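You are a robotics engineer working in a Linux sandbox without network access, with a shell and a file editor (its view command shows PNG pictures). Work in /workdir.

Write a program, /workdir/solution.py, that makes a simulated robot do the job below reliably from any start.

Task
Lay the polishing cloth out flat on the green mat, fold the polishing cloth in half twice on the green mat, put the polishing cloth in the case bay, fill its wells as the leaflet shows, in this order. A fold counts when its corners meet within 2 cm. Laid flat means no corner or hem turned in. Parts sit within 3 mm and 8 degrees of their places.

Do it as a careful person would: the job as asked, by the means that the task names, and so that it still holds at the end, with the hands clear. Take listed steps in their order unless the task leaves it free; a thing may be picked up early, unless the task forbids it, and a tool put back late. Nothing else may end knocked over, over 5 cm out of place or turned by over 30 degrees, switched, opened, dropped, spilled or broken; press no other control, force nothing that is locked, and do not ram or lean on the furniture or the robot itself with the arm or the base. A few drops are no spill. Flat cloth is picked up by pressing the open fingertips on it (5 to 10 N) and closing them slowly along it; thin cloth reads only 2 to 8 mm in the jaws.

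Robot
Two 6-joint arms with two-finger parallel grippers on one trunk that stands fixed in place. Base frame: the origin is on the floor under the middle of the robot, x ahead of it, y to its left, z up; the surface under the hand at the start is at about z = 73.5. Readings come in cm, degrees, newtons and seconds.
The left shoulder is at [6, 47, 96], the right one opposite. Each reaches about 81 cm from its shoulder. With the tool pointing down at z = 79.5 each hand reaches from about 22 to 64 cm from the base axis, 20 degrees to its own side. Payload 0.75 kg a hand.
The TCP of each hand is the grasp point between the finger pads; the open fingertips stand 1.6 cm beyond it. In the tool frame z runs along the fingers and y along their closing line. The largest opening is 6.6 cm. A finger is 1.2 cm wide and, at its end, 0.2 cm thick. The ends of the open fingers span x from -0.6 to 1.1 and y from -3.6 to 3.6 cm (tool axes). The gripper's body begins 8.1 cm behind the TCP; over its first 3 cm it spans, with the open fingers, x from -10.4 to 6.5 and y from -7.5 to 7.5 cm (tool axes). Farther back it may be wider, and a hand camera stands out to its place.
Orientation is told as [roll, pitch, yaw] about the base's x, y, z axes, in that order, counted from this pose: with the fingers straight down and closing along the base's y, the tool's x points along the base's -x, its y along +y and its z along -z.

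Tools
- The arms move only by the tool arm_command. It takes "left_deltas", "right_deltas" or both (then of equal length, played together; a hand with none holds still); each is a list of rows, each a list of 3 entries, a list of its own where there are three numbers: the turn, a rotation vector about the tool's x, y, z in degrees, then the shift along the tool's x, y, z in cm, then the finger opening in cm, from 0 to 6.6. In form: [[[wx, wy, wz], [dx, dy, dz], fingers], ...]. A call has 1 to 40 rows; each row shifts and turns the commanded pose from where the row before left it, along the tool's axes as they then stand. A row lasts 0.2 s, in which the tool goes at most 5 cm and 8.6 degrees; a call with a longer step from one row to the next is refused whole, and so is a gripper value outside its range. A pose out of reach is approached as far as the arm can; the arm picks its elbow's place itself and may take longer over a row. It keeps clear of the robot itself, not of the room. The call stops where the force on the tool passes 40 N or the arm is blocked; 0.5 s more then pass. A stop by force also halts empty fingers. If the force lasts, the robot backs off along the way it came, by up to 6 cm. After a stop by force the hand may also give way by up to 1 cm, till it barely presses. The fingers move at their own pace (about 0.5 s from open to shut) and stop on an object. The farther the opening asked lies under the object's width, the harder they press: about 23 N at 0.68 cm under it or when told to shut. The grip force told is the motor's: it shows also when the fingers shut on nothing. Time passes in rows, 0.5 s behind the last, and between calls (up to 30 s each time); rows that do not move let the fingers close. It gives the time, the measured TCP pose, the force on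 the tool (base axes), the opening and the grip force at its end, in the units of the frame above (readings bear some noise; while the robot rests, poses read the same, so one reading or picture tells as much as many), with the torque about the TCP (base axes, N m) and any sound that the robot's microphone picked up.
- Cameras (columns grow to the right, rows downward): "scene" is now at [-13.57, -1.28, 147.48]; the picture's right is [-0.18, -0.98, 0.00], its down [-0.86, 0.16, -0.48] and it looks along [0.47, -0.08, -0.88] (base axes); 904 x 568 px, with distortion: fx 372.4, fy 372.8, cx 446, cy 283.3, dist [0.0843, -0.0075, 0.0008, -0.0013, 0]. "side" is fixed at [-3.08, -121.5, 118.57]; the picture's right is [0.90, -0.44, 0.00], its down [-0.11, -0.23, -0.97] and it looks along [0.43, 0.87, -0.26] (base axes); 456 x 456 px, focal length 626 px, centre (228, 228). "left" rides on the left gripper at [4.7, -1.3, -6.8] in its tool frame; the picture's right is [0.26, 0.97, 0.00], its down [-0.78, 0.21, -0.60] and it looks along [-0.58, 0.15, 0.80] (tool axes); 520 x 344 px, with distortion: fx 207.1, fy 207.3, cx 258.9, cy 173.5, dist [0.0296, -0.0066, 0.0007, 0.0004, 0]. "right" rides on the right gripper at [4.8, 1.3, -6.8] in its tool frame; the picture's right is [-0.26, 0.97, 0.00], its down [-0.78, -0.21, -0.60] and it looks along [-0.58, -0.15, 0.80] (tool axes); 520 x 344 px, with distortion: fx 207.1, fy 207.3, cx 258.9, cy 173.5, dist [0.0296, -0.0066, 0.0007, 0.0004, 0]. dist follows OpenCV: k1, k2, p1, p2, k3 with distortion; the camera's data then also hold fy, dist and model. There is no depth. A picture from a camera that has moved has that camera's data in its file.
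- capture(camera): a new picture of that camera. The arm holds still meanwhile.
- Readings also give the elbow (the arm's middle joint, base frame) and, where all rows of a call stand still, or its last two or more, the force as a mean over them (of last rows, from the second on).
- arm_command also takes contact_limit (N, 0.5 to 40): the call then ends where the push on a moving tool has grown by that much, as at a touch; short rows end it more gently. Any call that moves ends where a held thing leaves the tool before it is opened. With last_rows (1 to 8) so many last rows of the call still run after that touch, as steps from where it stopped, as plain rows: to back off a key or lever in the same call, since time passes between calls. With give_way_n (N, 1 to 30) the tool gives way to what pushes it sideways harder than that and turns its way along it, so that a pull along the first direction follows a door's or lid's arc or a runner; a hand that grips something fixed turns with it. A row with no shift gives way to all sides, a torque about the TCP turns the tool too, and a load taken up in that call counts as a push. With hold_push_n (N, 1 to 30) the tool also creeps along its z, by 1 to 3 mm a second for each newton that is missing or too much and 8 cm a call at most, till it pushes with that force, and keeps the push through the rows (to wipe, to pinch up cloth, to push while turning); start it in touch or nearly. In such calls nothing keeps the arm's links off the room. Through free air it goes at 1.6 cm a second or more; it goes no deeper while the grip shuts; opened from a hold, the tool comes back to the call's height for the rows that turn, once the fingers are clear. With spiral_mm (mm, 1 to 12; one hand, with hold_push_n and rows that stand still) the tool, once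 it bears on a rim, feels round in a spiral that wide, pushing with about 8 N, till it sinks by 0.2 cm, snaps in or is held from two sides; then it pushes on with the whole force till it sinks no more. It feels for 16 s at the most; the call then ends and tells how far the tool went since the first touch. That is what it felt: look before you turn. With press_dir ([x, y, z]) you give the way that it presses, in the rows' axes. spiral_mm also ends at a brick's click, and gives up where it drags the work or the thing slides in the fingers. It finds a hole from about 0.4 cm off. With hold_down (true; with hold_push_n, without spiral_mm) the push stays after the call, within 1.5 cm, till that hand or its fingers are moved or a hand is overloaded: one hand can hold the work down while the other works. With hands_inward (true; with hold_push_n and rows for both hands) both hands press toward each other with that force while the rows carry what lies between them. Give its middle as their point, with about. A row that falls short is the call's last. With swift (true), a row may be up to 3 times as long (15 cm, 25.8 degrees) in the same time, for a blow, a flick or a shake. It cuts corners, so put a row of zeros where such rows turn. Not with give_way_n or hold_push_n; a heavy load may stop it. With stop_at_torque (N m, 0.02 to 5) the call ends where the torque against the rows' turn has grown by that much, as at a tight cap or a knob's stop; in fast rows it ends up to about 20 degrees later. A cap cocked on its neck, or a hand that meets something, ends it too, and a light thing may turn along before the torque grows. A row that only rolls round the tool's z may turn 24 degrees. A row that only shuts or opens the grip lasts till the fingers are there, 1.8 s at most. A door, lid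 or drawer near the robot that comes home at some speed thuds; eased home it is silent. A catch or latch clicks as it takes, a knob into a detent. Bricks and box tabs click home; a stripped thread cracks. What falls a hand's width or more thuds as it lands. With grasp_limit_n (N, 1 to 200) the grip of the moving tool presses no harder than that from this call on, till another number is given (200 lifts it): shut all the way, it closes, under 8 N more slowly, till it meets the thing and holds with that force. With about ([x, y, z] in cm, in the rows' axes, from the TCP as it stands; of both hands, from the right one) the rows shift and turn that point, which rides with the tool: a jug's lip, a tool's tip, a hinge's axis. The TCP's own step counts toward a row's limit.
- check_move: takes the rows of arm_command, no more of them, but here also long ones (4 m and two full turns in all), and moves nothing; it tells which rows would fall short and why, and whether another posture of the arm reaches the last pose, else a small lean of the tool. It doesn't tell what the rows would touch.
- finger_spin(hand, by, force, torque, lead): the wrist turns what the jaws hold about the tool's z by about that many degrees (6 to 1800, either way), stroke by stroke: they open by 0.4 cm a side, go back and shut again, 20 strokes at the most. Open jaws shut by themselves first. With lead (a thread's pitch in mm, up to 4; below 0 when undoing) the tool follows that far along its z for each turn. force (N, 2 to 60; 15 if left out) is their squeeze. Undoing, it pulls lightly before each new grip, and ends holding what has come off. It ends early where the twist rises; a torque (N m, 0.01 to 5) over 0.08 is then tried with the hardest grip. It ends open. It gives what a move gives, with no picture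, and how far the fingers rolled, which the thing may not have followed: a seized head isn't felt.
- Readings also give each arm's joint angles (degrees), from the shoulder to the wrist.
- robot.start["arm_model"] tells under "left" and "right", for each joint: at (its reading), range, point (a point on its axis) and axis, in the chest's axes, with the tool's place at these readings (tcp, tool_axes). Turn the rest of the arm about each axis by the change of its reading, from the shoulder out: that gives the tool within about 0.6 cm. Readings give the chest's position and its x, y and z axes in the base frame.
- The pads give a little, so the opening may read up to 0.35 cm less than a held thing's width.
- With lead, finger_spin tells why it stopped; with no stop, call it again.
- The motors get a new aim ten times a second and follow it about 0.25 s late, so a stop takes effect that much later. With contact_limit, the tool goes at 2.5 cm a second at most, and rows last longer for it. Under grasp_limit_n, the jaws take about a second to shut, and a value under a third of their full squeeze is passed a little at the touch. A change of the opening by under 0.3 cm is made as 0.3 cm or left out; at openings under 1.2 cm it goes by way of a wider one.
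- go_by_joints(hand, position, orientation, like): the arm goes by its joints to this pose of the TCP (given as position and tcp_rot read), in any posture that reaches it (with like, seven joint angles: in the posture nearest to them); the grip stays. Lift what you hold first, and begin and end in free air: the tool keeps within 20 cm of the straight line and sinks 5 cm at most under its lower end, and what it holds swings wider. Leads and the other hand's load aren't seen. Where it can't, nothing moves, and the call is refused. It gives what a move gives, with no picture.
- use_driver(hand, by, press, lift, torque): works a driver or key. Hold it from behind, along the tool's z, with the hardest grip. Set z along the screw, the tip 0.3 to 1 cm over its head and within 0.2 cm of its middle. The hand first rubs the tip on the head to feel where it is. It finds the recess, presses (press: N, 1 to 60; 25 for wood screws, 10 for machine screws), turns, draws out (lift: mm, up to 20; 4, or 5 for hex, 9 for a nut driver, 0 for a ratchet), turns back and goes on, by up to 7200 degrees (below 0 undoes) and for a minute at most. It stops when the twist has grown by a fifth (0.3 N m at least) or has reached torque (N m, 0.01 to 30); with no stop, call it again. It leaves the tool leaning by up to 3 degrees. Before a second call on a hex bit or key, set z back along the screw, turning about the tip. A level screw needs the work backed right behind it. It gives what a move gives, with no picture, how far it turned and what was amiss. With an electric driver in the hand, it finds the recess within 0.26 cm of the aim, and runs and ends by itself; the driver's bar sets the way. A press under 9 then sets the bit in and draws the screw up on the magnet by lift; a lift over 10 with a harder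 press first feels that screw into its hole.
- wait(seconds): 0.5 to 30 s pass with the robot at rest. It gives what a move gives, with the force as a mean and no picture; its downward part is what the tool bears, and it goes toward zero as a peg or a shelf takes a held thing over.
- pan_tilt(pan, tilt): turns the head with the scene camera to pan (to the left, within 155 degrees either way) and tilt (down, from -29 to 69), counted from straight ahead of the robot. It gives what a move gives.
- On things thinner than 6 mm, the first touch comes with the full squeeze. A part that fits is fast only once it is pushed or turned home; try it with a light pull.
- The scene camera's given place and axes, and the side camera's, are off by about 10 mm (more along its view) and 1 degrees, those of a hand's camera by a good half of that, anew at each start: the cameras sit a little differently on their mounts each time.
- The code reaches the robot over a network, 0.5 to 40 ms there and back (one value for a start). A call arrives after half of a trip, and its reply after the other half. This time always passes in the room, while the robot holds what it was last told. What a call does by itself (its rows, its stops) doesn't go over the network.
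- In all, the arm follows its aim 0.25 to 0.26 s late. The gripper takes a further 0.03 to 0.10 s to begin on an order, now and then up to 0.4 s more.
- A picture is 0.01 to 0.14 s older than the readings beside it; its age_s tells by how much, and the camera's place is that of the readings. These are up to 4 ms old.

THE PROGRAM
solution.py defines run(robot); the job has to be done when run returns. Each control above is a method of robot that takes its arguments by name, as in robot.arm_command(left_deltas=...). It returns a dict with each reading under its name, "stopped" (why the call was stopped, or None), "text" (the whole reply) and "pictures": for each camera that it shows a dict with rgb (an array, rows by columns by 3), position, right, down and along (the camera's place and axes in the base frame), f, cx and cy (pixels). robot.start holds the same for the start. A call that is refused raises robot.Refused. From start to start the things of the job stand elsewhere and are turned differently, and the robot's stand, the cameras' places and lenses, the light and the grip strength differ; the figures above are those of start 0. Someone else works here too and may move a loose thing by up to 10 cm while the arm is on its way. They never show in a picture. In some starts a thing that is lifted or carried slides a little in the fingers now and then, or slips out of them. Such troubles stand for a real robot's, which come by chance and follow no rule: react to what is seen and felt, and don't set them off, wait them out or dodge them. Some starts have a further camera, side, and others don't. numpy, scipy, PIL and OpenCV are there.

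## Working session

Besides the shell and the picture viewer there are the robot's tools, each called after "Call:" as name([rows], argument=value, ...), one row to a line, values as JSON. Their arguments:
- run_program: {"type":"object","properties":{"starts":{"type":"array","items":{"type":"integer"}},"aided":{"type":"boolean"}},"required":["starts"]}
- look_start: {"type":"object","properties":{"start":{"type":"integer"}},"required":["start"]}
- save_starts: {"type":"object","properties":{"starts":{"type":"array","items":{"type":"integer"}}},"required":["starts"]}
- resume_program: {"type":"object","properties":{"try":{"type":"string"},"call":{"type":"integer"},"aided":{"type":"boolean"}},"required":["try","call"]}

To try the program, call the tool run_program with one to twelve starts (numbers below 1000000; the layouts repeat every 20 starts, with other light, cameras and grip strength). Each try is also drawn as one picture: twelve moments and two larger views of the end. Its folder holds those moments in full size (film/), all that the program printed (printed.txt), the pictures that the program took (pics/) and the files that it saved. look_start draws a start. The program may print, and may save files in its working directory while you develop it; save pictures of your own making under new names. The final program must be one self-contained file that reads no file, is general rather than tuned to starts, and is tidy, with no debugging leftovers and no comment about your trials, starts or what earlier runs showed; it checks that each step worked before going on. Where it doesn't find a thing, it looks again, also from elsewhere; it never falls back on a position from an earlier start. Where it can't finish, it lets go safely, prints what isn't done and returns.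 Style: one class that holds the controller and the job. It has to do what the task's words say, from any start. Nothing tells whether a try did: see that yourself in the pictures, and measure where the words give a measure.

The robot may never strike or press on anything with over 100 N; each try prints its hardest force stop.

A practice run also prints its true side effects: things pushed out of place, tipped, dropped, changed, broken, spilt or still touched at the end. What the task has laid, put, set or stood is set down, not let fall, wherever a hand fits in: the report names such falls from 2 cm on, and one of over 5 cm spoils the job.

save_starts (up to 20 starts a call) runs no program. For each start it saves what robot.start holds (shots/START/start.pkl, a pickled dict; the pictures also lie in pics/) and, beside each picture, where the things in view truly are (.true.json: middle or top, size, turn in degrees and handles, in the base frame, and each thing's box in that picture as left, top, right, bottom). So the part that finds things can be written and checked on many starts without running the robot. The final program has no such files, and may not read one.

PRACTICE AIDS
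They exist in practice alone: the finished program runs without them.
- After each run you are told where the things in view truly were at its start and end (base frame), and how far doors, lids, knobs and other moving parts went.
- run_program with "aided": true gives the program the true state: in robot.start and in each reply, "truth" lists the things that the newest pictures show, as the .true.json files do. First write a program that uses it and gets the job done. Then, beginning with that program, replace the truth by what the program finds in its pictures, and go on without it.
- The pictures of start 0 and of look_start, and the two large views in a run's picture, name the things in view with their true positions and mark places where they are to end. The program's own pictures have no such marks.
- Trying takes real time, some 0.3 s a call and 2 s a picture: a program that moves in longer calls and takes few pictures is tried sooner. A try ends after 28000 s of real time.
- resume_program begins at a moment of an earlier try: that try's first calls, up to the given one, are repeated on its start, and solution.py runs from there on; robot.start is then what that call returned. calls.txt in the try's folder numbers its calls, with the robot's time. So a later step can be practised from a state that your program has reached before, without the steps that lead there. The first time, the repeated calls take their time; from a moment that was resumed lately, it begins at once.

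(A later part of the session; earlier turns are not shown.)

```bash
cd /workdir; cat src/20_cams.py src/30_cloth_sight.py
```

```text
    # --------------------------------------------------------------- cameras

    @staticmethod
    def camera_of(picture):
        u, _, v = np.linalg.svd(np.array([picture["right"], picture["down"], picture["along"]], float).T)
        lens = np.array([[picture["f"], 0, picture["cx"]], [0, picture.get("fy", picture["f"]), picture["cy"]],
                         [0, 0, 1.0]])
        return {"at": np.array(picture["position"], float), "axes": u @ v, "lens": lens,
                "dist": np.array(picture.get("dist", np.zeros(5)), float),
                "rgb": np.asarray(picture["rgb"], np.float32)}

    @staticmethod
    def moved(camera, change):
        return dict(camera, at=camera["at"] + change[:3], axes=turn(change[3:6]) @ camera["axes"])

    @staticmethod
    def project(camera, points):
        local = (points - camera["at"]) @ camera["axes"]
        depth = np.maximum(local[..., 2], 1e-3)
        x, y = local[..., 0] / depth, local[..., 1] / depth
        k1, k2, p1, p2 = camera["dist"][:4]
        r2 = np.minimum(x * x + y * y, 4)
        scale = 1 + k1 * r2 + k2 * r2 * r2
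        plane = np.stack([x * scale + 2 * p1 * x * y + p2 * (r2 + 2 * x * x),
                          y * scale + 2 * p2 * x * y + p1 * (r2 + 2 * y * y)], -1)
        return plane * np.diag(camera["lens"])[:2] + camera["lens"][:2, 2]

    @staticmethod
    def on_plane(camera, pixels, z):
        flat = cv2.undistortPoints(np.array(pixels, float).reshape(-1, 1, 2), camera["lens"], camera["dist"])
        rays = np.c_[flat[:, 0], np.ones(len(flat))] @ camera["axes"].T
        return camera["at"] + rays * ((z - camera["at"][2]) / rays[:, 2])[:, None]

    @staticmethod
    def sample(image, pixels):
        pixels = np.clip(pixels, -9, 9999).astype(np.float32)
        return cv2.remap(image, pixels[..., 0], pixels[..., 1], cv2.INTER_LINEAR, borderValue=0)

    @staticmethod
    def chroma(rgb):
        """Log ratios of red and of blue to green."""
        log = np.log(rgb + 4)
        return log[..., 0] - log[..., 1], log[..., 2] - log[..., 1]

    def look(self, name):
        """A new picture with the best known pose of its camera."""
        camera = self.camera_of(self.robot.capture(camera=name)["pictures"][name])
        camera["rgb"] *= self.gains[name].astype(np.float32)
        camera["name"] = name
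        if name == "scene":
            return self.moved(camera, self.head_error)
        offset, axes = self.told_mount[name]
        tool = camera["axes"] @ axes.T
        camera["read"] = (camera["at"] - tool @ offset, tool)
        return self.mounted(camera, self.true_pose(name, *camera["read"]))

    def mounted(self, camera, pose):
        offset, axes = self.mount[camera["name"]]
        return dict(camera, at=pose[0] + pose[1] @ offset, axes=pose[1] @ axes)

    def pose_behind(self, camera):
        """The pose of the hand that carries this camera."""
        offset, axes = self.mount[camera["name"]]
        tool = camera["axes"] @ axes.T
        return camera["at"] - tool @ offset, tool

    def edge_hits(self, camera, points, outward, width, strength):
        """Search across model edges, width pixels to each side.

        strength(inside, outside) rates the colours on both sides of a place.
        Gives the best pixels, the edges' normals in the picture and the ratings.
        """
        pixels = self.project(camera, points)
        normals = unit(self.project(camera, points + outward * 1e-2) - pixels)
        steps = np.arange(-width - 2, width + 2.01, 0.25)
        lines = pixels[:, None] + normals[:, None] * steps[None, :, None]
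        colours = self.sample(cv2.GaussianBlur(camera["rgb"], (0, 0), 0.7), lines)
        rating = strength(colours[:, :-16], colours[:, 16:]) * (colours.sum(-1).min(1) > 0)[:, None]
        peak = rating * np.abs(colours[:, 11:-5] - colours[:, 5:-11]).sum(-1)
        rows, best = np.arange(len(points)), peak.argmax(1)
        return lines[rows, best + 8], normals, rating[rows, best]

    def fit_camera(self, camera, edges, widths, spread):
        """Correct a camera's pose on known edges: a list of (points, along, outward, strength).

        Gives the change, and for each point whether it was seen in its place.
        """
        points, along = (np.concatenate([edge[i] for edge in edges]) for i in (0, 1))
        change, seen = np.zeros(6), np.zeros(len(points), bool)
        for width in widths:
            guess = self.moved(camera, change)
            found = [self.edge_hits(guess, p, out, width, strength) for p, _, out, strength in edges]
            hits, _, rating = (np.concatenate(column) for column in zip(*found))
            good = rating > 0
            if good.sum() < 12:
                return change, np.zeros(len(points), bool)
            tangent = unit(self.project(guess, points + along * 1e-2) - self.project(guess, points))
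            across = tangent[:, ::-1] * vec(1, -1)

            def misses(x):
                return ((self.project(self.moved(camera, x), points) - hits) * across).sum(1)

            for scale in (width / 3, width / 8):
                change = least_squares(lambda x: np.r_[misses(x)[good] / max(scale, 0.5), x / spread / 2], change,
                                       loss="cauchy", max_nfev=12).x
            seen = good & (np.abs(misses(change)) < 1.2)
        return change, seen

    # ----------------------------------------------------------- calibration

    @staticmethod
    def finger_edges(opening):
        """Points on the fingertips' outline as the hand's camera sees it, with tangents and normals."""
        points, along, outward = [], [], []
        for side in (1, -1):
            front, back = vec(0.486, opening / 2, 0), vec(-0.486, opening / 2 - 0.01, -0.02)
            rim = front + vec(0, 0.19, 0)
            for a, b, out in ((front, back, vec(0, -1, 0)), (rim, rim + vec(0.62, 1.27, -3), vec(1, 0, 0.2)),
                              (back, back + vec(-1.09, 0.31, -3), vec(-0.3, -1, 0))):
                mirror = vec(1, side, 1)
                points += [(a + (b - a) * f) * mirror for f in np.linspace(0.15, 0.85, 8)]
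                along += [(b - a) * mirror] * 8
                outward += [out * mirror] * 8
        return np.array(points), np.array(along), np.array(outward)

    def calibrate_mount(self, camera):
        """Find where a hand's camera sits from its view of the open fingers."""
        hand = camera["name"]
        view = dict(camera, at=self.told_mount[hand][0], axes=self.told_mount[hand][1])
        points, along, outward = self.finger_edges(self.reading[hand + "_opening"])
        normals = unit(self.project(view, points + outward * 1e-2) - self.project(view, points))
        light = cv2.GaussianBlur(np.log(view["rgb"][..., 1] + 25), (0, 0), 2)
        axis = np.arange(-2.2, 2.21, 0.17)
        shifts = np.stack(np.meshgrid(axis, axis, axis), -1).reshape(-1, 3)
        pixels = self.project(view, points[None] - shifts[:, None])
        contrast = self.sample(light, pixels + 3 * normals) - self.sample(light, pixels - 3 * normals)
        view["at"] = view["at"] + shifts[np.clip(contrast, 0, 0.6).mean(1).argmax()]

        def brighter(inside, outside):
            return 1.0 * (outside[..., 1] > 1.25 * inside[..., 1] + 4)

        change, seen = self.fit_camera(view, [(points, along, outward, brighter)], (6, 3, 2),
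                                       vec(1, 1, 1, 0.2, 0.2, 0.2))
        if seen.mean() < 0.7:
            return False
        view = self.moved(view, change)
        self.mount[hand] = (view["at"], view["axes"])
        return True

    def on_mat(self, x, y, z=MAT_Z):
        return at_height(self.mat + self.mat_axes @ vec(x, y, 0), z)

    def mat_edges(self):
        def green_to_wood(inside, outside):
            red, blue = self.chroma(outside)
            return 1.0 * ((self.chroma(inside)[0] < -0.22) & (inside[..., 1] > 35) & (red > -0.14) & (red < 0.26)
                          & (blue < -0.06) & (outside[..., 0] > 1.35 * inside[..., 0]))

        edges = []
        for angle in (0, 90, 180, 270):
            out, along = self.mat_axes @ toward(angle), self.mat_axes @ toward(angle + 90)
            points = self.mat + out * MAT / 2 + along * np.linspace(-17.5, 17.5, 30)[:, None]
            edges.append((points, np.tile(along, (30, 1)), np.tile(out, (30, 1)), green_to_wood))
        return edges

    def fit_to_mat(self, camera, widths, spread):
        """The change that puts the camera right by the mat's edges, or None if too few show."""
        change, seen = self.fit_camera(camera, self.mat_edges(), widths, spread)
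        sides = np.sort(seen.reshape(4, -1).sum(1))
        return change if sides[1] >= 7 and sides.sum() >= 45 else None

    def balance_colours(self, camera):
        """Set a camera's gains so that the mat has its known colour."""
        grid = np.array([[self.on_mat(x, y) for x in range(-16, 17, 2)] for y in range(-16, 17, 2)])
        colours = self.sample(camera["rgb"], self.project(camera, grid)).reshape(-1, 3)
        colours = colours[(self.chroma(colours)[0] < -0.25) & (colours[:, 1] > 55)]
        if len(colours) > 30:
            gains = vec(71, 114, 94) / np.median(colours, 0)
            self.gains[camera["name"]] = self.gains[camera["name"]] * gains / gains[1]

    def find_mat(self, camera):
        red, _ = self.chroma(cv2.GaussianBlur(camera["rgb"], (0, 0), 1.2))
        green = (red < -0.27) & (camera["rgb"][..., 1] > camera["rgb"][..., 2]) & (camera["rgb"][..., 1] > 45)
        green = cv2.morphologyEx(green.astype(np.uint8), cv2.MORPH_OPEN, np.ones((3, 3), np.uint8))
        outlines = cv2.findContours(green, cv2.RETR_EXTERNAL, cv2.CHAIN_APPROX_NONE)[0]
        for outline in sorted(outlines, key=cv2.contourArea, reverse=True)[:3]:
            points = self.on_plane(camera, outline[:, 0], MAT_Z)[:, :2].astype(np.float32)
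            centre, size, angle = cv2.minAreaRect(points)
            if max(abs(s - MAT) for s in size) < 4:
                self.mat, self.mat_axes = at_height(centre, MAT_Z), turn(UP * wrap(angle, 90))
                return True
        return False

    def calibrate_head(self):
        """Find the mat and set the scene camera right by it."""
        for pan, tilt in ((0, 48), (15, 44), (-15, 52)):
            self.reading = self.robot.pan_tilt(pan=pan, tilt=tilt)
            camera = self.look("scene")
            if self.find_mat(camera):
                change = self.fit_to_mat(camera, (6, 3, 2), vec(1, 1, 1, 0.7, 0.7, 1.5))
                if change is not None:
                    self.head_error = change
                    self.balance_colours(self.moved(camera, change))
                    return True
        return False

    def calibrate_arm(self, hand):
        """Look at the mat from two places to learn the camera's mount and the arm's error."""
        side = SIDE[hand]
        mounted = False
        for x, y, z, yaw in ((-12, 9, 25, -30), (3, 15, 25, -90), (-13, 12, 20, -60), (-8, 14, 30, -45)):
            point = self.on_mat(x, y * side, TABLE_Z + z)
            axes = self.leaning(hand, point, yaw * side)
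            if axes is None:
                continue
            self.move(hand, point, axes, OPEN, 4.8, rest=2)
            camera = self.look(hand)
            mounted = mounted or self.calibrate_mount(camera)
            camera = self.mounted(camera, self.true_pose(hand, *camera["read"]))
            change = self.fit_to_mat(camera, (26, 12, 5, 2), vec(1, 1, 0.7, 3, 3, 3)) if mounted else None
            if change is not None:
                camera = self.moved(camera, change)
                self.note_arm_error(hand, camera["read"], self.pose_behind(camera))
                if len(self.arm_errors[hand]) == 1:
                    self.balance_colours(camera)
                else:
                    break
        self.park(hand)
        return bool(self.arm_errors[hand])


    # ------------------------------------------------------ seeing the cloth

    def behind_fingers(self, camera):
        """The pixels of a hand's picture that its fingers cover."""
        point, axes = self.pose_behind(camera)
        gap = self.reading[camera["name"] + "_opening"] / 2
        shape = np.array([[x, gap + y, z] for xs, ys, z in (((-0.6, 0.6), (-0.1, 0.3), 0.1), ((-2.4, 1.7), (0, 2.4), -5))
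                          for x in xs for y in ys])
        covered = np.zeros(camera["rgb"].shape[:2], np.uint8)
        for side in (1, -1):
            pixels = self.project(camera, point + (shape * vec(1, side, 1)) @ axes.T)
            cv2.fillConvexPoly(covered, cv2.convexHull(np.clip(pixels, -999, 1999).astype(np.int32)), 1)
        return covered

    def cloth_outline(self, camera, centre=None, z=MAT_Z + 0.1):
        """The cloth's outline from above, anticlockwise in steps of 0.2, and which of it is in plain view.

        With a centre, only the part near it. None if no cloth shows.
        """
        if centre is None:
            cell, (x, y) = 0.125, np.meshgrid(np.arange(-30, 32, 0.125), np.arange(-24, 52, 0.125))
        else:
            middle = (centre - self.mat) @ self.mat_axes
            cell, (x, y) = 0.06, np.meshgrid(*(middle[i] + np.arange(-11, 11, 0.06) for i in (0, 1)))
        ground = np.stack([x, y, np.full_like(x, z - MAT_Z)], -1) @ self.mat_axes.T + self.mat
        pixels = self.project(camera, ground)
        rgb = cv2.GaussianBlur(self.sample(camera["rgb"], pixels), (0, 0), 1)
        plain = 1 - (self.behind_fingers(camera) if camera["name"] in HANDS else 0 * camera["rgb"][..., 0])
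        plain = (self.sample(plain.astype(np.float32), pixels) > 0.99).astype(np.uint8)
        red, blue = self.chroma(rgb)
        over_mat = np.maximum(abs(x), abs(y)) < MAT / 2 - 0.6
        mask = np.where(over_mat, (red > 0.06) & (rgb[..., 0] > 35), (red > 0.29) & (red - blue > 0.62)) & plain
        mask = cv2.morphologyEx(mask, cv2.MORPH_CLOSE, np.ones((5, 5), np.uint8))
        outlines = cv2.findContours(mask, cv2.RETR_EXTERNAL, cv2.CHAIN_APPROX_NONE)[0]
        outline = max(outlines, key=cv2.contourArea, default=None)
        if outline is None or cv2.contourArea(outline) * cell ** 2 < (60 if centre is None else 6):
            return None
        if cv2.contourArea(outline, oriented=True) < 0:
            outline = outline[::-1]
        cells = outline[:, 0, 1], outline[:, 0, 0]
        plain = cv2.erode(plain, np.ones((7, 7), np.uint8), borderValue=0)[cells]
        points = sum(np.roll(ground[cells], shift, 0) for shift in (-2, -1, 0, 1, 2)) / 5
        length = np.r_[0, np.cumsum(norm(np.roll(points, -1, 0) - points))]
        stations = np.arange(0, length[-1], 0.2)
        points = np.stack([np.interp(stations, length[:-1], points[:, i]) for i in range(3)], -1)
        return points, np.interp(stations, length[:-1], plain) > 0.9

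    @staticmethod
    def corners_of(outline):
        """The outline's corners: tip, inward heading, angle, blunt (tip to outline) and both straight runs."""
        points, plain = outline
        ahead, behind = (unit(np.roll(points, shift, 0) - points) for shift in (-12, 12))
        sharp = np.where(np.cross(ahead, behind)[:, 2] > 0, (ahead * behind).sum(1), -1)
        peaks = sharp >= np.max([np.roll(sharp, shift) for shift in range(-10, 11)], 0)
        corners = []
        for i in np.flatnonzero(peaks & (sharp > -0.75) & plain):
            lines = []
            for way in (1, -1):
                run = (i + way * np.arange(4, 160)) % len(points)
                near = points[run[:15]][plain[run[:15]]]
                if len(near) < 7:
                    break
                along = np.linalg.svd(near - near.mean(0))[2][0]
                along = along * np.sign(along @ (near[-1] - near[0]))
                off = np.abs(np.cross(along, points[run] - near.mean(0))[:, 2])
                bent = np.flatnonzero(off > 0.25 + 0.016 * np.arange(len(run)))
                lines.append((near.mean(0), along, 0.2 * (4 + (bent[0] if len(bent) else len(run)))))
            if len(lines) < 2 or abs(np.cross(lines[0][1], lines[1][1])[2]) < 0.3:
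                continue
            (a, u, run_ahead), (b, v, run_behind) = lines
            tip = a + u * np.cross(b - a, v)[2] / np.cross(u, v)[2]
            blunt = norm(points - tip).min()
            corners.append({"tip": tip if blunt < 0.8 else points[i], "yaw": heading(u + v), "blunt": blunt,
                            "angle": np.degrees(np.arccos(u @ v)), "runs": (run_ahead, run_behind)})
        return corners

    @staticmethod
    def corner_doubt(corner):
        """How unlike a true corner of the cloth this is; under 1 it is a good one."""
        return (abs(corner["angle"] - 88) / 25 + max(0, corner["blunt"] - 0.3) / 0.4
                + max(0, 6 - min(corner["runs"])) / 4 + max(0, 12 - max(corner["runs"])) / 20)

    def see_cloth(self):
        """The outline's points, its corners from the best on, and its area; None if no cloth shows."""
        self.park()
        outline = self.cloth_outline(self.look("scene"))
        if outline is None:
            return None
        corners = sorted(self.corners_of(outline), key=self.corner_doubt)
        return outline[0], corners, cv2.contourArea(outline[0][:, :2].astype(np.float32))

    def corner_from_hand(self, hand, corner):
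        """The same corner as the hand's camera shows it, or None."""
        outline = self.cloth_outline(self.look(hand), corner["tip"])

        def unlike(other):
            return norm(other["tip"] - corner["tip"]) / 3 + abs(wrap(other["yaw"] - corner["yaw"])) / 60

        best = min(self.corners_of(outline) if outline else [], key=unlike, default=None)
        return best if best and unlike(best) < 1.3 else None
```

```bash
cd /workdir; cat src/40_cloth_hand.py src/50_fold.py dev.py
```

```text
    # ----------------------------------------------------- handling the cloth

    def surface(self, point):
        return MAT_Z if np.abs((point - self.mat) @ self.mat_axes)[:2].max() < MAT / 2 else TABLE_Z

    def corner_spot(self, hand, corner, inset, skew=0):
        """Where and how to pinch a corner with level fingertips, best across its middle line; or None."""
        point = corner["tip"] + toward(corner["yaw"]) * inset
        point = at_height(point, self.surface(point))
        out = self.bearing(hand, point)
        options = []
        for change in range(-180, 180, 10):
            yaw = corner["yaw"] + skew + change
            if abs(wrap(yaw - out)) > 130:
                continue
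            way = np.sign(np.cos(np.radians(yaw - out)))
            for lean in range(0, 39 if way > 0 else 31, 2):
                if self.reaches(hand, point - UP * 1.2, tool_axes(yaw, lean * way)):
                    options.append((lean / 2 + abs(wrap(change, 180)) + abs(wrap(yaw - out)) / 20, yaw, lean * way))
                    break
        return (point, tool_axes(*min(options)[1:])) if options else None

    def touch_down(self, spots):
        """Bring the fingertips down on {hand: (point, axes)} and press them on."""
        for height in (3.2, 2.4, 1.8, 1.3, 0.9, 0.6):
            self.steer({h: (point + UP * height, axes) for h, (point, axes) in spots.items()})
        free = {h: self.reading[h + "_ft_force"][2] for h in spots}
        sink = {h: self.pose(h)[0][2] - point[2] + 0.35 for h, (point, _) in spots.items()}
        for _ in range(4):
            self.play(self.route([{h: (self.aim(h)[0] - UP * sink[h], self.aim(h)[1], None) for h in spots}], 0.6))
            sink = {h: 0.3 * (self.reading[h + "_ft_force"][2] - free[h] < 6) for h in spots}
            if not any(sink.values()):
                break

    def holds_cloth(self, hand):
        return self.opening[hand] == 0 and self.reading[hand + "_opening"] > 0.06

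    def take_corners(self, corners, inset=1.1):
        """Pinch {hand: corner} and lift them a little; False if one cannot be had."""
        corners = dict(corners)
        for more, skew in ((0, 0), (0.3, 0), (0.5, 40), (0.8, -40)):
            spots = {h: self.corner_spot(h, corners[h], inset + more, skew) for h in corners if not self.holds_cloth(h)}
            if None in spots.values():
                return False
            self.approach({h: (point + UP * 4.5, axes) for h, (point, axes) in spots.items()}, OPEN)
            for h in spots:
                corners[h] = self.corner_from_hand(h, corners[h])
                spots[h] = corners[h] and self.corner_spot(h, corners[h], inset + more, skew)
                if spots[h] is None:
                    return False
                self.grip_turn[h] = yaw_of(spots[h][1]) - corners[h]["yaw"]
            self.approach({h: (point + UP * 4, axes) for h, (point, axes) in spots.items()}, 4.6 + 2 * more)
            self.touch_down(spots)
            self.grip({h: [0, 0] for h in spots})
            self.play(self.route([{h: (point + UP * 2, axes, 0) for h, (point, axes) in spots.items()}], 0.8))
            self.grip({h: [0] for h in spots})
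            self.trace("pinch", spots)
            if all(self.holds_cloth(h) for h in corners):
                return True
        return False

    def held_station(self, hand, point, inward, least=0):
        """The station at which the held corner's middle line points inward, as far as the wrist turns."""
        yaw, out = self.station(hand)[1], self.bearing(hand, point)
        return point, np.clip(yaw + wrap(inward + self.grip_turn[hand] - yaw), out - 140, out + 140), least

    def let_go(self, *hands):
        """Open the fingers and lift them off the cloth."""
        self.grip({h: [2, 4, 5.5, 5.5] for h in hands})
        self.play(self.route([{h: (self.aim(h)[0] + UP * 5, self.aim(h)[1], None) for h in hands}], 1.7))

    def drag_corner(self, hand, corner, goal):
        """Draw the cloth along the table by one corner."""
        if not self.take_corners({hand: corner}):
            return False
        start = self.aim(hand)[0]
        back = heading(start - goal)
        self.carry([{hand: self.held_station(hand, at_height(goal + toward(back) * gap, z), back)}
                    for gap, z in ((6, MAT_Z + 3), (2.5, MAT_Z + 0.8), (0, MAT_Z + 0.3))])
        self.trace("dragged", [hand])
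        self.let_go(hand)
        return True

    def hem_stations(self, x, y, height, span, way, least=0):
        """Both hands on a hem that lies across at x, with the cloth toward way (1 ahead, -1 behind)."""
        return {h: self.held_station(h, vec(x, y + SIDE[h] * span / 2, MAT_Z + height), -SIDE[h] * (90 - 45 * way),
                                     least) for h in HANDS}

    def hang(self, x, y, span, way):
        """Lift the two held corners till the cloth hangs free at x, with the hem between them drawn straight."""
        now = {h: self.station(h) for h in HANDS}
        gap = np.clip(norm(now["left"][0] - now["right"][0]), 20, span - 1)
        self.carry([{h: (point + UP * 4, yaw, lean) for h, (point, yaw, lean) in now.items()},
                    self.hem_stations(x, y, CLOTH - 7, gap, way, 25)], 3.5)
        self.carry([self.hem_stations(x, y, CLOTH + 3, span, way, 25)], 1.4)
        self.trace("hang", HANDS)
        return all(self.holds_cloth(h) for h in HANDS)

    def hand_gap(self):
        return norm(self.pose("left")[0] - self.pose("right")[0])

    def draw_taut(self, x, y, height, span, way):
        """Part the hands till the hem between them holds them back; gives the span that it allows."""
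        for span in np.arange(span, span + 9, 0.7):
            self.carry([self.hem_stations(x, y, height, span, way, 25)], 1)
            if span - self.hand_gap() > 1.9:
                break
        return self.hand_gap() - 0.3

    def lay(self, start, end, y, span, way, run=9, speed=4.6, height=CLOTH + 2.5):
        """Swing the hanging cloth's lower hem out to x = start and draw the rest flat to x = end."""
        while self.ways_along([self.hem_stations(start, y, height, span, way)] * 2) is None:
            start -= 0.5 * way
        lean = max(25, *(lean_of(axes) for _, axes, _ in
                         self.ways_along([self.hem_stations(start, y, height, span, way)] * 2)[0].values()))
        self.carry([self.hem_stations(start - way * run, y, height, span, way, lean)], 1)
        stations = [self.hem_stations(start + (end - start) * part, y, z, span, way, lean * (1 - part))
                    for part, z in ((0, height), (0.8, 6), (0.93, 1.5), (1, 0.3))]
        while len(stations) > 2 and self.ways_along(stations) is None:
            stations.pop()
        self.carry(stations, speed)
        self.trace("laid", HANDS)
        self.let_go(*HANDS)

    def trace(self, tag, hands):
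        pass

    # --------------------------------------------------------------- folding

    def level_spot(self, hand, point, yaw, least=0):
        """A pose on the mat with level fingertips that leans along yaw as the reach needs; or None."""
        for lean in range(least, 47, 2):
            spot = at_height(point, MAT_Z + 0.1 + 0.49 * np.sin(np.radians(lean))), tool_axes(yaw, lean)
            if self.reaches(hand, spot[0] - UP * 1.2, spot[1]):
                return spot
        return None

    def look_placed(self, hand):
        """A hand's picture, with the arm's error learnt anew from the mat's edges in it."""
        camera = self.look(hand)
        change, seen = self.fit_camera(camera, self.mat_edges(), (12, 5, 2), vec(0.5, 0.5, 0.4, 1.5, 1.5, 1.5))
        if np.sort(seen.reshape(4, -1).sum(1))[1] >= 5:
            for _ in range(2):
                self.note_arm_error(hand, camera["read"], self.pose_behind(self.moved(camera, change)))
        return self.mounted(camera, self.true_pose(hand, *camera["read"]))

    def edge_middle(self, camera, middle, inward, slack_ahead=0.5):
        """The middle of a full-length edge of the cloth, as this camera shows it near middle; or None.

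        What the edge lacks of its length lies in waves; slack_ahead is their share beyond the middle.
        """
        outline = self.cloth_outline(camera)
        if outline is None:
            return None
        along = np.cross(UP, inward)
        along *= np.sign(along[0])
        u, v = ((outline[0][outline[1]] - middle) @ axis for axis in (along, inward))
        near = v[(abs(u) < 3) & (abs(v) < 3)]
        if len(near) < 8:
            return None
        v = v - np.median(near)
        ends = [u[(abs(u - end * CLOTH / 2) < 3) & (v > 1.2) & (v < 4.5)] for end in (1, -1)]
        if min(len(end) for end in ends) < 6:
            return None
        far, close = (np.median(end) for end in ends)
        self.trace("edge %.2f" % (far - close), [])
        slack = max(0, CLOTH + 0.2 - (far - close))
        return middle + along * ((far + close) / 2 + slack * (slack_ahead - 0.5)) + inward * np.median(near)

    def ridge_stations(self, centre, across, span, height, least=0):
        """Both hands facing each other on a ridge that runs from right to left with the heading across."""
        return {h: self.held_station(h, at_height(centre + toward(across) * SIDE[h] * span / 2, MAT_Z + height),
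                                     across + 90 + 90 * SIDE[h], least) for h in HANDS}
import glob,sys,time,pickle
_src=''.join(open(f).read() for f in sorted(glob.glob('/workdir/src/[0-9]*.py')))
exec(compile(_src,'/workdir/tmp/all.py','exec'))
try: open('/workdir/tmp/all.py','w').write(_src)
except OSError: pass
np.set_printoptions(precision=2,suppress=True,linewidth=200)
def rpy(R): return Rotation.from_matrix(R@TOOL_DOWN).as_euler('xyz',degrees=True)
import builtins
def print(*a,**k):
    with open('log.txt','a') as f: builtins.print(*a,**k,file=f)
class Spy:
    """Robot wrapper that keeps the truth and prints stops."""
    def __init__(s,robot):
        s.r=robot; s.start=robot.start; s.Refused=robot.Refused; s.truth=robot.start.get('truth'); s.n=0; s.clock=0
    def __getattr__(s,name):
        def call(**kw):
            r=getattr(s.r,name)(**kw); s.n+=1; s.clock=r.get('clock',s.clock)
            if name=='capture' and 'truth' in r: s.truth=r['truth']
            if r.get('stopped'): print(f'  [{s.n}] STOP',r['stopped'][:160])
            if name=='arm_command':
                for l in r['text'].split('\n'):
                    if not l.startswith(('left_','right_','clock','chest','head','left joints allow','right joints allow','truth','stops so far')) and not r.get('stopped') and l.strip(): print(f'  [{s.n}] TEXT',l[:250])
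            return r
        return call
class Dev(Job):
    def __init__(s,robot):
        super().__init__(Spy(robot)); s.k=0
    def thing(s,name):
        for t in s.robot.truth or []:
            if t['name']==name: return t
    def show(s,h,tag=''):
        r=s.reading; p,R=s.pose(h); a,B=s.aim(h)
        print(f"[{s.robot.n}] {tag} t={r['clock']} {h} aim {a} {rpy(B).round()} off {p-a} F {r[h+'_ft_force']} op {r[h+'_opening']} gf {r[h+'_grip_force']}")
    def offset(s):
        t=s.thing('green mat'); return s.mat-np.array(t['top']) if t else np.zeros(3)
    def corners(s):
        t=s.thing('polishing cloth'); return t and np.array(t['own_corners'])+s.offset()
    def topview(s,cam,x0=-26,x1=24,y0=-44,y1=46,res=0.125,z=73.8):
        X=np.stack(np.meshgrid(np.arange(x1,x0,-res)+s.mat[0],np.arange(y1,y0,-res)+s.mat[1],[z],indexing='ij'),-1)[:,:,0]
        im=np.clip(s.sample(cam['rgb'],s.project(cam,X)),0,255).astype(np.uint8)[...,::-1].copy()
        return im,lambda p:(int((s.mat[1]+y1-p[1])/res),int((s.mat[0]+x1-p[0])/res))
    def snap(s,tag,cam=None,marks=()):
        cam=cam or s.look('scene'); im,px=s.topview(cam); c=s.corners(); t=s.thing('polishing cloth')
        if c is not None:
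            for i,p in enumerate(c): cv2.circle(im,px(p),2,(255,0,0),-1); cv2.putText(im,str(i),px(p),0,.5,(255,255,255))
            print(f'[{s.robot.n}] SNAP {s.k} {tag} t={s.robot.clock}',(c-s.mat).round(1).tolist(),'top',t['top_z'],'open',t['lies_open'])
        for p,d in marks: cv2.circle(im,px(p),5,(0,255,255) if d<1.2 else (0,0,255),1)
        cv2.putText(im,f'{s.k} {tag}',(3,16),0,.6,(0,255,255),2); cv2.imwrite(f'top_{s.k:02d}.png',im)
        pickle.dump((tag,dict(cam,rgb=np.clip(cam['rgb'],0,255).astype(np.uint8)),s.mat,s.mat_axes,c,t),open(f'snap_{s.k:02d}.pkl','wb')); s.k+=1
        pickle.dump(({k:v for k,v in s.__dict__.items() if k!='robot'},s.robot.n,s.robot.truth),open(f'state_{s.k-1:02d}.pkl','wb'))
        return cam
    @classmethod
    def restore(cls,robot,folder,k):
        s=cls.__new__(cls); d,n,t=pickle.load(open(f'/workdir/runs/{folder}/state_{k:02d}.pkl','rb')); s.__dict__.update(d); s.robot=Spy(robot); s.robot.n=n; s.robot.truth=t
        for h in HANDS:
            if norm(s.pose(h)[0]-s.aim(h)[0])>3: s.command[h]=s.read_tcp(h)
        return s
    def setup(s):
        s.park(); assert s.calibrate_head()
        for h in HANDS: assert s.calibrate_arm(h); print(h,s.mount[h][0]-s.told_mount[h][0],[e for _,e in s.arm_errors[h]])
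        print('mat',s.mat,rotvec(s.mat_axes),'offset',s.offset(),'head',s.head_error,s.gains)
    def side(s,tag):
        try: cv2.imwrite(f'side_{tag}.png',np.asarray(s.robot.capture(camera='side')['pictures']['side']['rgb'])[...,::-1])
        except Exception as e: pass
    def trace(s,tag,hands):
        r=s.reading
        print(f"[{s.robot.n}] {tag} t={r['clock']}",*[f"| {h[0]} at {(s.pose(h)[0]-s.mat).round(1)} lag {(s.aim(h)[0]-s.pose(h)[0]).round(1)} yaw {yaw_of(s.pose(h)[1]):.0f} lean {np.degrees(np.arccos(-s.pose(h)[1][2,2])):.0f} F {r[h+'_ft_force']} op {r[h+'_opening']} gf {r[h+'_grip_force']}" for h in hands])
        if tag in ('hang',): s.side(f'{s.robot.n:03d}')
    def see_cloth(s):
        s.park(); cam=s.look('scene'); look=s.look; park=s.park
        s.look=lambda n:cam; s.park=lambda:None
        try: r=super().see_cloth()
        finally: del s.look, s.park
        s.snap('see',cam,[(k['tip'],s.corner_doubt(k)) for k in r[1]] if r else ())
        if r: print('    area %.0f'%r[2],*[f"| {(k['tip']-s.mat)[:2].round(1)} y{k['yaw']:.0f} a{k['angle']:.0f} b{k['blunt']:.1f} r{k['runs'][0]:.0f},{k['runs'][1]:.0f} d{s.corner_doubt(k):.1f}" for k in r[1][:4]])
        return r
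    def shot(s,h,tag,centre=None,half=55,zoom=3):
        """Upright close-up from a hand's camera, saved as cu_NN.png."""
        cam=s.look(h); c=s.project(cam,s.pose(h)[0] if centre is None else centre)
        im=cv2.getRectSubPix(np.clip(255*(cam['rgb']/255)**0.7,0,255).astype(np.uint8),(2*half,2*half),tuple(np.clip(c,0,519).astype(float)))[::-1,::-1,::-1]
        im=cv2.resize(im,(250,250),interpolation=cv2.INTER_CUBIC); cv2.putText(im,tag,(3,14),0,.45,(0,255,255))
        cv2.imwrite(f'cu_{len(glob.glob("cu_*.png")):02d}.png',im)
    def look_away(s):
        s.park(); s.robot.pan_tilt(pan=150,tilt=-20)
def variant():
    import os
    n=len(glob.glob('/workdir/tmp/var_*')); open(f'/workdir/tmp/var_{n}','w').close(); return n
def near(cs,p): return min(cs,key=lambda k:norm((k['tip']-p)[:2]))
def level_spot(s,h,point,ridge,yaws=(0,180),least=0):
    out=s.bearing(h,point); opts=[]
    for d in yaws:
        yaw=ridge+d; way=np.sign(np.cos(np.radians(yaw-out)))
        for lean in range(least,45,2):
            if s.reaches(h,point-UP*1.2,tool_axes(yaw,lean*way)): opts.append((lean+abs(wrap(yaw-out))/20,yaw,lean*way)); break
    return point,tool_axes(*min(opts)[1:])
def refit(s,h):
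    cam=s.look(h); ch,seen=s.fit_camera(cam,s.mat_edges(),(12,5,2),vec(.5,.5,.4,1.5,1.5,1.5))
    before=s.pose(h); cam2=s.moved(cam,ch); t=s.pose_behind(cam2); b=s.pose_behind(cam)
    print('refit',h,seen.reshape(4,-1).sum(1),t[0]-b[0],rotvec(t[1]@b[1].T))
    if np.sort(seen.reshape(4,-1).sum(1))[1]>=5:
        for _ in range(2): s.note_arm_error(h,cam['read'],t)
def pinch(s,spots,opening=4.8):
    s.approach({h:(p+UP*4,R) for h,(p,R) in spots.items()},opening)
    s.touch_down(spots); s.trace('pressed',spots)
    s.grip({h:[0,0] for h in spots}); s.trace('closed',spots)
    s.play(s.route([{h:(p+UP*2,R,0) for h,(p,R) in spots.items()}],0.8)); s.grip({h:[0] for h in spots}); s.trace('pinch',spots)

def check(s,ways):
    rows=s.route(ways,4.9); d={}
    for h in rows:
        ps=[s.command[h]+(s.opening[h],)]+rows[h][:40]
        d[h+'_deltas']=[[rotvec(a[1].T@b[1]).tolist(),(a[1].T@(b[0]-a[0])).tolist(),float(b[2])] for a,b in zip(ps,ps[1:])]
    r=s.robot.check_move(**d); print('CHECK',r['text'][:400]); return r
def edge_spot(s,h,edge,inward,yaw,lean,opening,tilt,gap=0.8):
    """Pose with the outer finger gap outside the edge and lower than the inner one."""
    R=turn(np.cross(inward,UP)*tilt)@tool_axes(yaw,lean)
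    p=at_height(edge+inward*(opening/2-gap),MAT_Z+opening/2*np.sin(np.radians(tilt))+0.49*np.sin(np.radians(abs(lean))))
    return p,R
def plough(s,spots,inwards,opening,push,tilt):
    s.approach({h:(p+UP*4,R) for h,(p,R) in spots.items()},opening)
    s.touch_down(spots); s.trace('pressed',spots)
    a={h:s.aim(h) for h in spots}; n=6
    ways=[{h:(a[h][0]+inwards[h]*push*f-UP*opening/2*f*np.sin(np.radians(tilt)),a[h][1],opening*(1-f)) for h in spots} for f in np.repeat(np.arange(1,n+1)/n,2)]
    s.play(s.route(ways[:8],1))
    for h in spots: s.shot(h,f'{h} 2/3')
    s.play(s.route(ways[8:],1)); s.grip({h:[0,0] for h in spots}); s.trace('closed',spots)
    s.play(s.route([{h:(s.pose(h)[0]+UP*2.5,a[h][1],0) for h in spots}],0.8)); s.grip({h:[0] for h in spots}); s.trace('pinch',spots)
def view(s,name,tag,centre,half=14):
    """Crop of half cm round a point from any camera, saved as a close-up."""
    cam=s.camera_of(s.robot.capture(camera=name)['pictures'][name]) if name=='side' else s.look(name)
    c=s.project(cam,centre); n=int(cam['lens'][0,0]*half/((centre-cam['at'])@cam['axes'][:,2]))
    im=cv2.getRectSubPix(np.clip(255*(cam['rgb']/255)**0.8,0,255).astype(np.uint8),(2*n,2*n),tuple(c.astype(float)))[...,::-1]
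    if name in HANDS: im=im[::-1,::-1]
    im=cv2.resize(im,(250,250),interpolation=cv2.INTER_CUBIC); cv2.putText(im,tag,(3,14),0,.45,(0,255,255))
    cv2.imwrite(f'cu_{len(glob.glob("cu_*.png")):02d}.png',im)
def spread(s):
    c=s.corners(); print('SPREAD 3d %.2f 2d %.2f'%(norm(c[:,None]-c[None]).max(),norm((c[:,None]-c[None])[...,:2]).max()))
def pair(s,centre,psi,span,z,inward,least=0):
    """Stations on a line with heading psi from the right hand to the left; inward: {hand: heading}."""
    return {h:s.held_station(h,at_height(centre+toward(psi)*SIDE[h]*span/2,MAT_Z+z),inward[h],least) for h in HANDS}
def taut(s,H,span,more=6,lag=1.9):
    for span in np.arange(span,span+more,0.7):
        s.carry([H(span)],1)
        if span-s.hand_gap()>lag: break
    return s.hand_gap()-0.3
def take(s,corners,inset,turns,leans,opening):
    def spot(h):
        k=corners[h]; p=k['tip']+toward(k['yaw'])*inset[h]
        return at_height(p,MAT_Z+0.49*np.sin(np.radians(abs(leans[h])))),tool_axes(k['yaw']+turns[h],leans[h])
    for h in corners: s.approach({h:(spot(h)[0]+UP*5,spot(h)[1])},OPEN)
    for h in corners:
        k=s.corner_from_hand(h,corners[h]); print(h,'hand view',k and (k['tip']-corners[h]['tip'],k['yaw']-corners[h]['yaw'])); corners[h]=k or corners[h]; s.grip_turn[h]=turns[h]
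    pinch(s,{h:spot(h) for h in corners},opening)
def slide(s,h,p,R,d,opening=4.6):
    """Press the fingertips on and slide them by d."""
    s.approach({h:(p+UP*4,R)},opening); s.touch_down({h:(p,R)}); p0=s.pose(h)[0]; s.trace('slide0',[h])
    for i in range(12):
        left=norm(d)-(s.pose(h)[0]-p0)@unit(d)
        if left<0.15: break
        s.move(h,s.aim(h)[0]+unit(d)*min(0.8,max(left,0.3)),step=0.4)
    s.trace('slide1',[h])
    q=s.pose(h)[0]; s.play(s.route([{h:(at_height(q,s.aim(h)[0][2]),R,None)},{h:(q+UP*3.5,R,None)}],0.8)); s.trace('slide2',[h])
def edge_at(s,cam,p,along,across,w=3,reach=2.5):
    pts,pl=s.cloth_outline(s.look(cam) if isinstance(cam,str) else cam,p); m=pl&(np.abs((pts-p)@along)<w)&(np.abs((pts-p)@across)<reach)
    e=np.median((pts[m]-p)@across); print('edge %.2f'%e,m.sum()); return p+across*e
def td(s,spots,log=True):
    def err(tag):
        if log: print('   ',tag,*[f"| {h[0]} {(s.pose(h)[0]-p)} F {s.reading[h+'_ft_force'][2]}" for h,(p,R) in spots.items()])
    for height in (3.2, 2.4, 1.8, 1.3, 0.9, 0.6):
        s.steer({h: (point + UP * height, axes) for h, (point, axes) in spots.items()}); err(height)
    free = {h: s.reading[h + "_ft_force"][2] for h in spots}
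    sink = {h: s.pose(h)[0][2] - point[2] + 0.35 for h, (point, _) in spots.items()}
    for _ in range(4):
        s.play(s.route([{h: (s.aim(h)[0] - UP * sink[h], s.aim(h)[1], None) for h in spots}], 0.6)); err('sink')
        sink = {h: 0.3 * (s.reading[h + "_ft_force"][2] - free[h] < 6) for h in spots}
        if not any(sink.values()): break
def truth(s):
    s.robot.capture(camera='scene'); return s.corners()
def roll(s,h): return np.degrees(np.arcsin(s.pose(h)[1][2,1]*np.sign(s.pose(h)[1][0,1])))
def fold1(s):
    o,cs,A=s.see_cloth(); T=lambda x,y:near(cs,s.on_mat(x,y))['tip']; c=s.corners()
    m={h:(T(-15,15*SIDE[h])+T(15,15*SIDE[h]))/2 for h in HANDS}; ac=unit(m['left']-m['right']); inw={h:-ac*SIDE[h] for h in HANDS}
    s.approach({h:(m[h]+UP*14,s.leaning(h,m[h]+UP*14,heading(inw[h]))) for h in HANDS},OPEN)
    for h in HANDS:
        e=s.edge_middle(s.look_placed(h),m[h],inw[h],0.1); print(h,'head',m[h]-s.mat,'hand',e-s.mat); m[h]=e
    sp={h:s.level_spot(h,m[h]+inw[h]*1.0,heading(inw[h])) for h in HANDS}
    pinch(s,sp); s.grip_turn={h:0 for h in HANDS}
    c=(m['left']+m['right'])/2; g=s.hand_gap(); H=s.ridge_stations
    s.carry([H(c,heading(ac),g,8),H(c,heading(ac),g,17)],1.5)
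    n=vec(-1,0,0); Q=vec(max(s.mat[0]-17,33),np.clip(2,s.mat[1]-3,s.mat[1]+3),0)
    s.carry([H(Q-n*13,90,g,17,20)],2)
    span=taut(s,lambda sp:H(Q-n*13,90,sp,16.5,20),g); print('gap',g,'span',span); s.snap('hung')
    print(s.carry([H(Q-n*19,90,span,15.5,20),H(Q-n*10,90,span,8,20),H(Q-n*4,90,span,3,10),H(Q,90,span,1,0)],3.5))
    s.trace('laid',HANDS)
    s.let_go(*HANDS)
    r=s.see_cloth(); c=s.corners(); print('off',c[0]-c[3],c[1]-c[2]); return r
def save_pic(s,cam,tag):
    pickle.dump((dict(cam,rgb=np.clip(cam['rgb'],0,255).astype(np.uint8)),s.mat,s.mat_axes,s.corners(),s.reading[cam['name']+'_opening'] if cam['name'] in HANDS else 0),open(f'pic_{tag}.pkl','wb'))
def fold2_pinch(s,cs,d=2.2,inset=0.2,rin=0.9,op=4.6):
    o=np.mean([k['tip'] for k in cs[:4]],0); T=lambda x,y:near(cs,o+vec(x,y,0))['tip']
    hem=(T(7,15)+T(7,-15))/2; fold=(T(-7,15)+T(-7,-15))/2; ax=unit(hem-fold); psi=heading(ax); along=np.cross(UP,ax)
    S=lambda p:s.level_spot('left',p,psi,10); Rr=lambda p:s.level_spot('right',p,psi,24)
    s.approach({'right':(fold+UP*12-ax*7,Rr(fold)[1]),'left':(hem+UP*12-ax*3,S(hem)[1])},OPEN)
    cam={h:s.look_placed(h) for h in HANDS}
    for h in HANDS: save_pic(s,cam[h],h+'0')
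    c=s.corners(); print('true hem',c.mean(0)-s.mat,'head',hem-s.mat,fold-s.mat)
    def middle(cam,m,inward):
        pts,pl=s.cloth_outline(cam); u,v=((pts[pl]-m)@a for a in (along,inward))
        e=[np.median(u[(abs(u-k*15)<3)&(v>2)&(v<7)]) for k in (1,-1)]; ed=np.median(v[(abs(u)<3)&(abs(v)<3)]); print('  ends',np.round(e,2),round(ed,2))
        return m+along*np.mean(e)+inward*ed
    hem=edge_at(s,cam['left'],hem,along,ax); fold=edge_at(s,cam['right'],fold,along,ax); print('hand',hem-s.mat,fold-s.mat)
    s.play(s.route([{'right':(fold+UP*10-ax*7,Rr(fold)[1],op),'left':(hem+UP*5,S(hem)[1],op)}],3))
    slide(s,'left',*S(hem-ax*1.6),-ax*d,op)
    s.play(s.route([{'right':(fold+UP*4,Rr(fold)[1],op),'left':(hem+UP*4,S(hem)[1],op)},{'left':(None,None,None)}],3))
    cam=s.look('left'); save_pic(s,cam,'slid')
    sp={'left':S(edge_at(s,cam,hem,along,ax)-ax*inset),'right':Rr(edge_at(s,'right',fold,along,ax)+ax*rin)}
    td(s,sp,False); s.trace('pressed',HANDS); s.shot('left','pressed',half=90);  s.shot('right','pressed',half=90)
    s.grip({k:[0,0] for k in HANDS}); s.play(s.route([{k:(p+UP*3,R,0) for k,(p,R) in sp.items()}],0.8)); s.trace('up',HANDS); s.shot('left','up',half=90); s.shot('right','up',half=90); s.snap('both')
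    s.grip_turn={'left':180,'right':0}
    return (s.pose('left')[0]+s.pose('right')[0])/2,psi
def fold2_lay(s,c,psi,lean=35,ridge=90):
    g=s.hand_gap(); H=s.ridge_stations
    st={k:s.station(k) for k in HANDS}
    up=lambda z:{k:(at_height(st[k][0],MAT_Z+z),st[k][1],st[k][2]) for k in HANDS}
    n=toward(ridge+90); Q=vec(max(s.mat[0]-15,33),np.clip(0,s.mat[1]-9,s.mat[1]+9),0)
    s.play(s.route([{k:(s.aim(k)[0]+UP*14,s.aim(k)[1],None) for k in HANDS}],1.5)); s.trace('lifted',HANDS)
    print(s.carry([H(Q-n*13,ridge,g,17,lean)],1.5))
    span=taut(s,lambda sp:H(Q-n*13,ridge,sp,17,lean),g,3,1.2); print('gap',g,'span',span)
    s.snap('hung'); view(s,'side','hung',at_height(Q-n*13,MAT_Z+9),12)
    print(s.carry([H(Q-n*20,ridge,span,15.5,lean),H(Q-n*11,ridge,span,8,lean),H(Q-n*5,ridge,span,3.5,lean),H(Q,ridge,span,1.3,lean)],3))
    s.trace('laid',HANDS); view(s,'side','laid',at_height(Q-n*5,MAT_Z+2),12); s.snap('laid')
    s.grip({h:[1,2,2] for h in HANDS})
    s.play(s.route([{k:(s.aim(k)[0]-s.aim(k)[1][:,2]*5,s.aim(k)[1],None) for k in HANDS},{k:(s.aim(k)[0]-s.aim(k)[1][:,2]*5+vec(0,SIDE[k]*5,8),s.aim(k)[1],None) for k in HANDS}],2))
    r=s.see_cloth(); spread(s); view(s,'side','end',at_height(Q-n*5,MAT_Z+2),12); return r
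```

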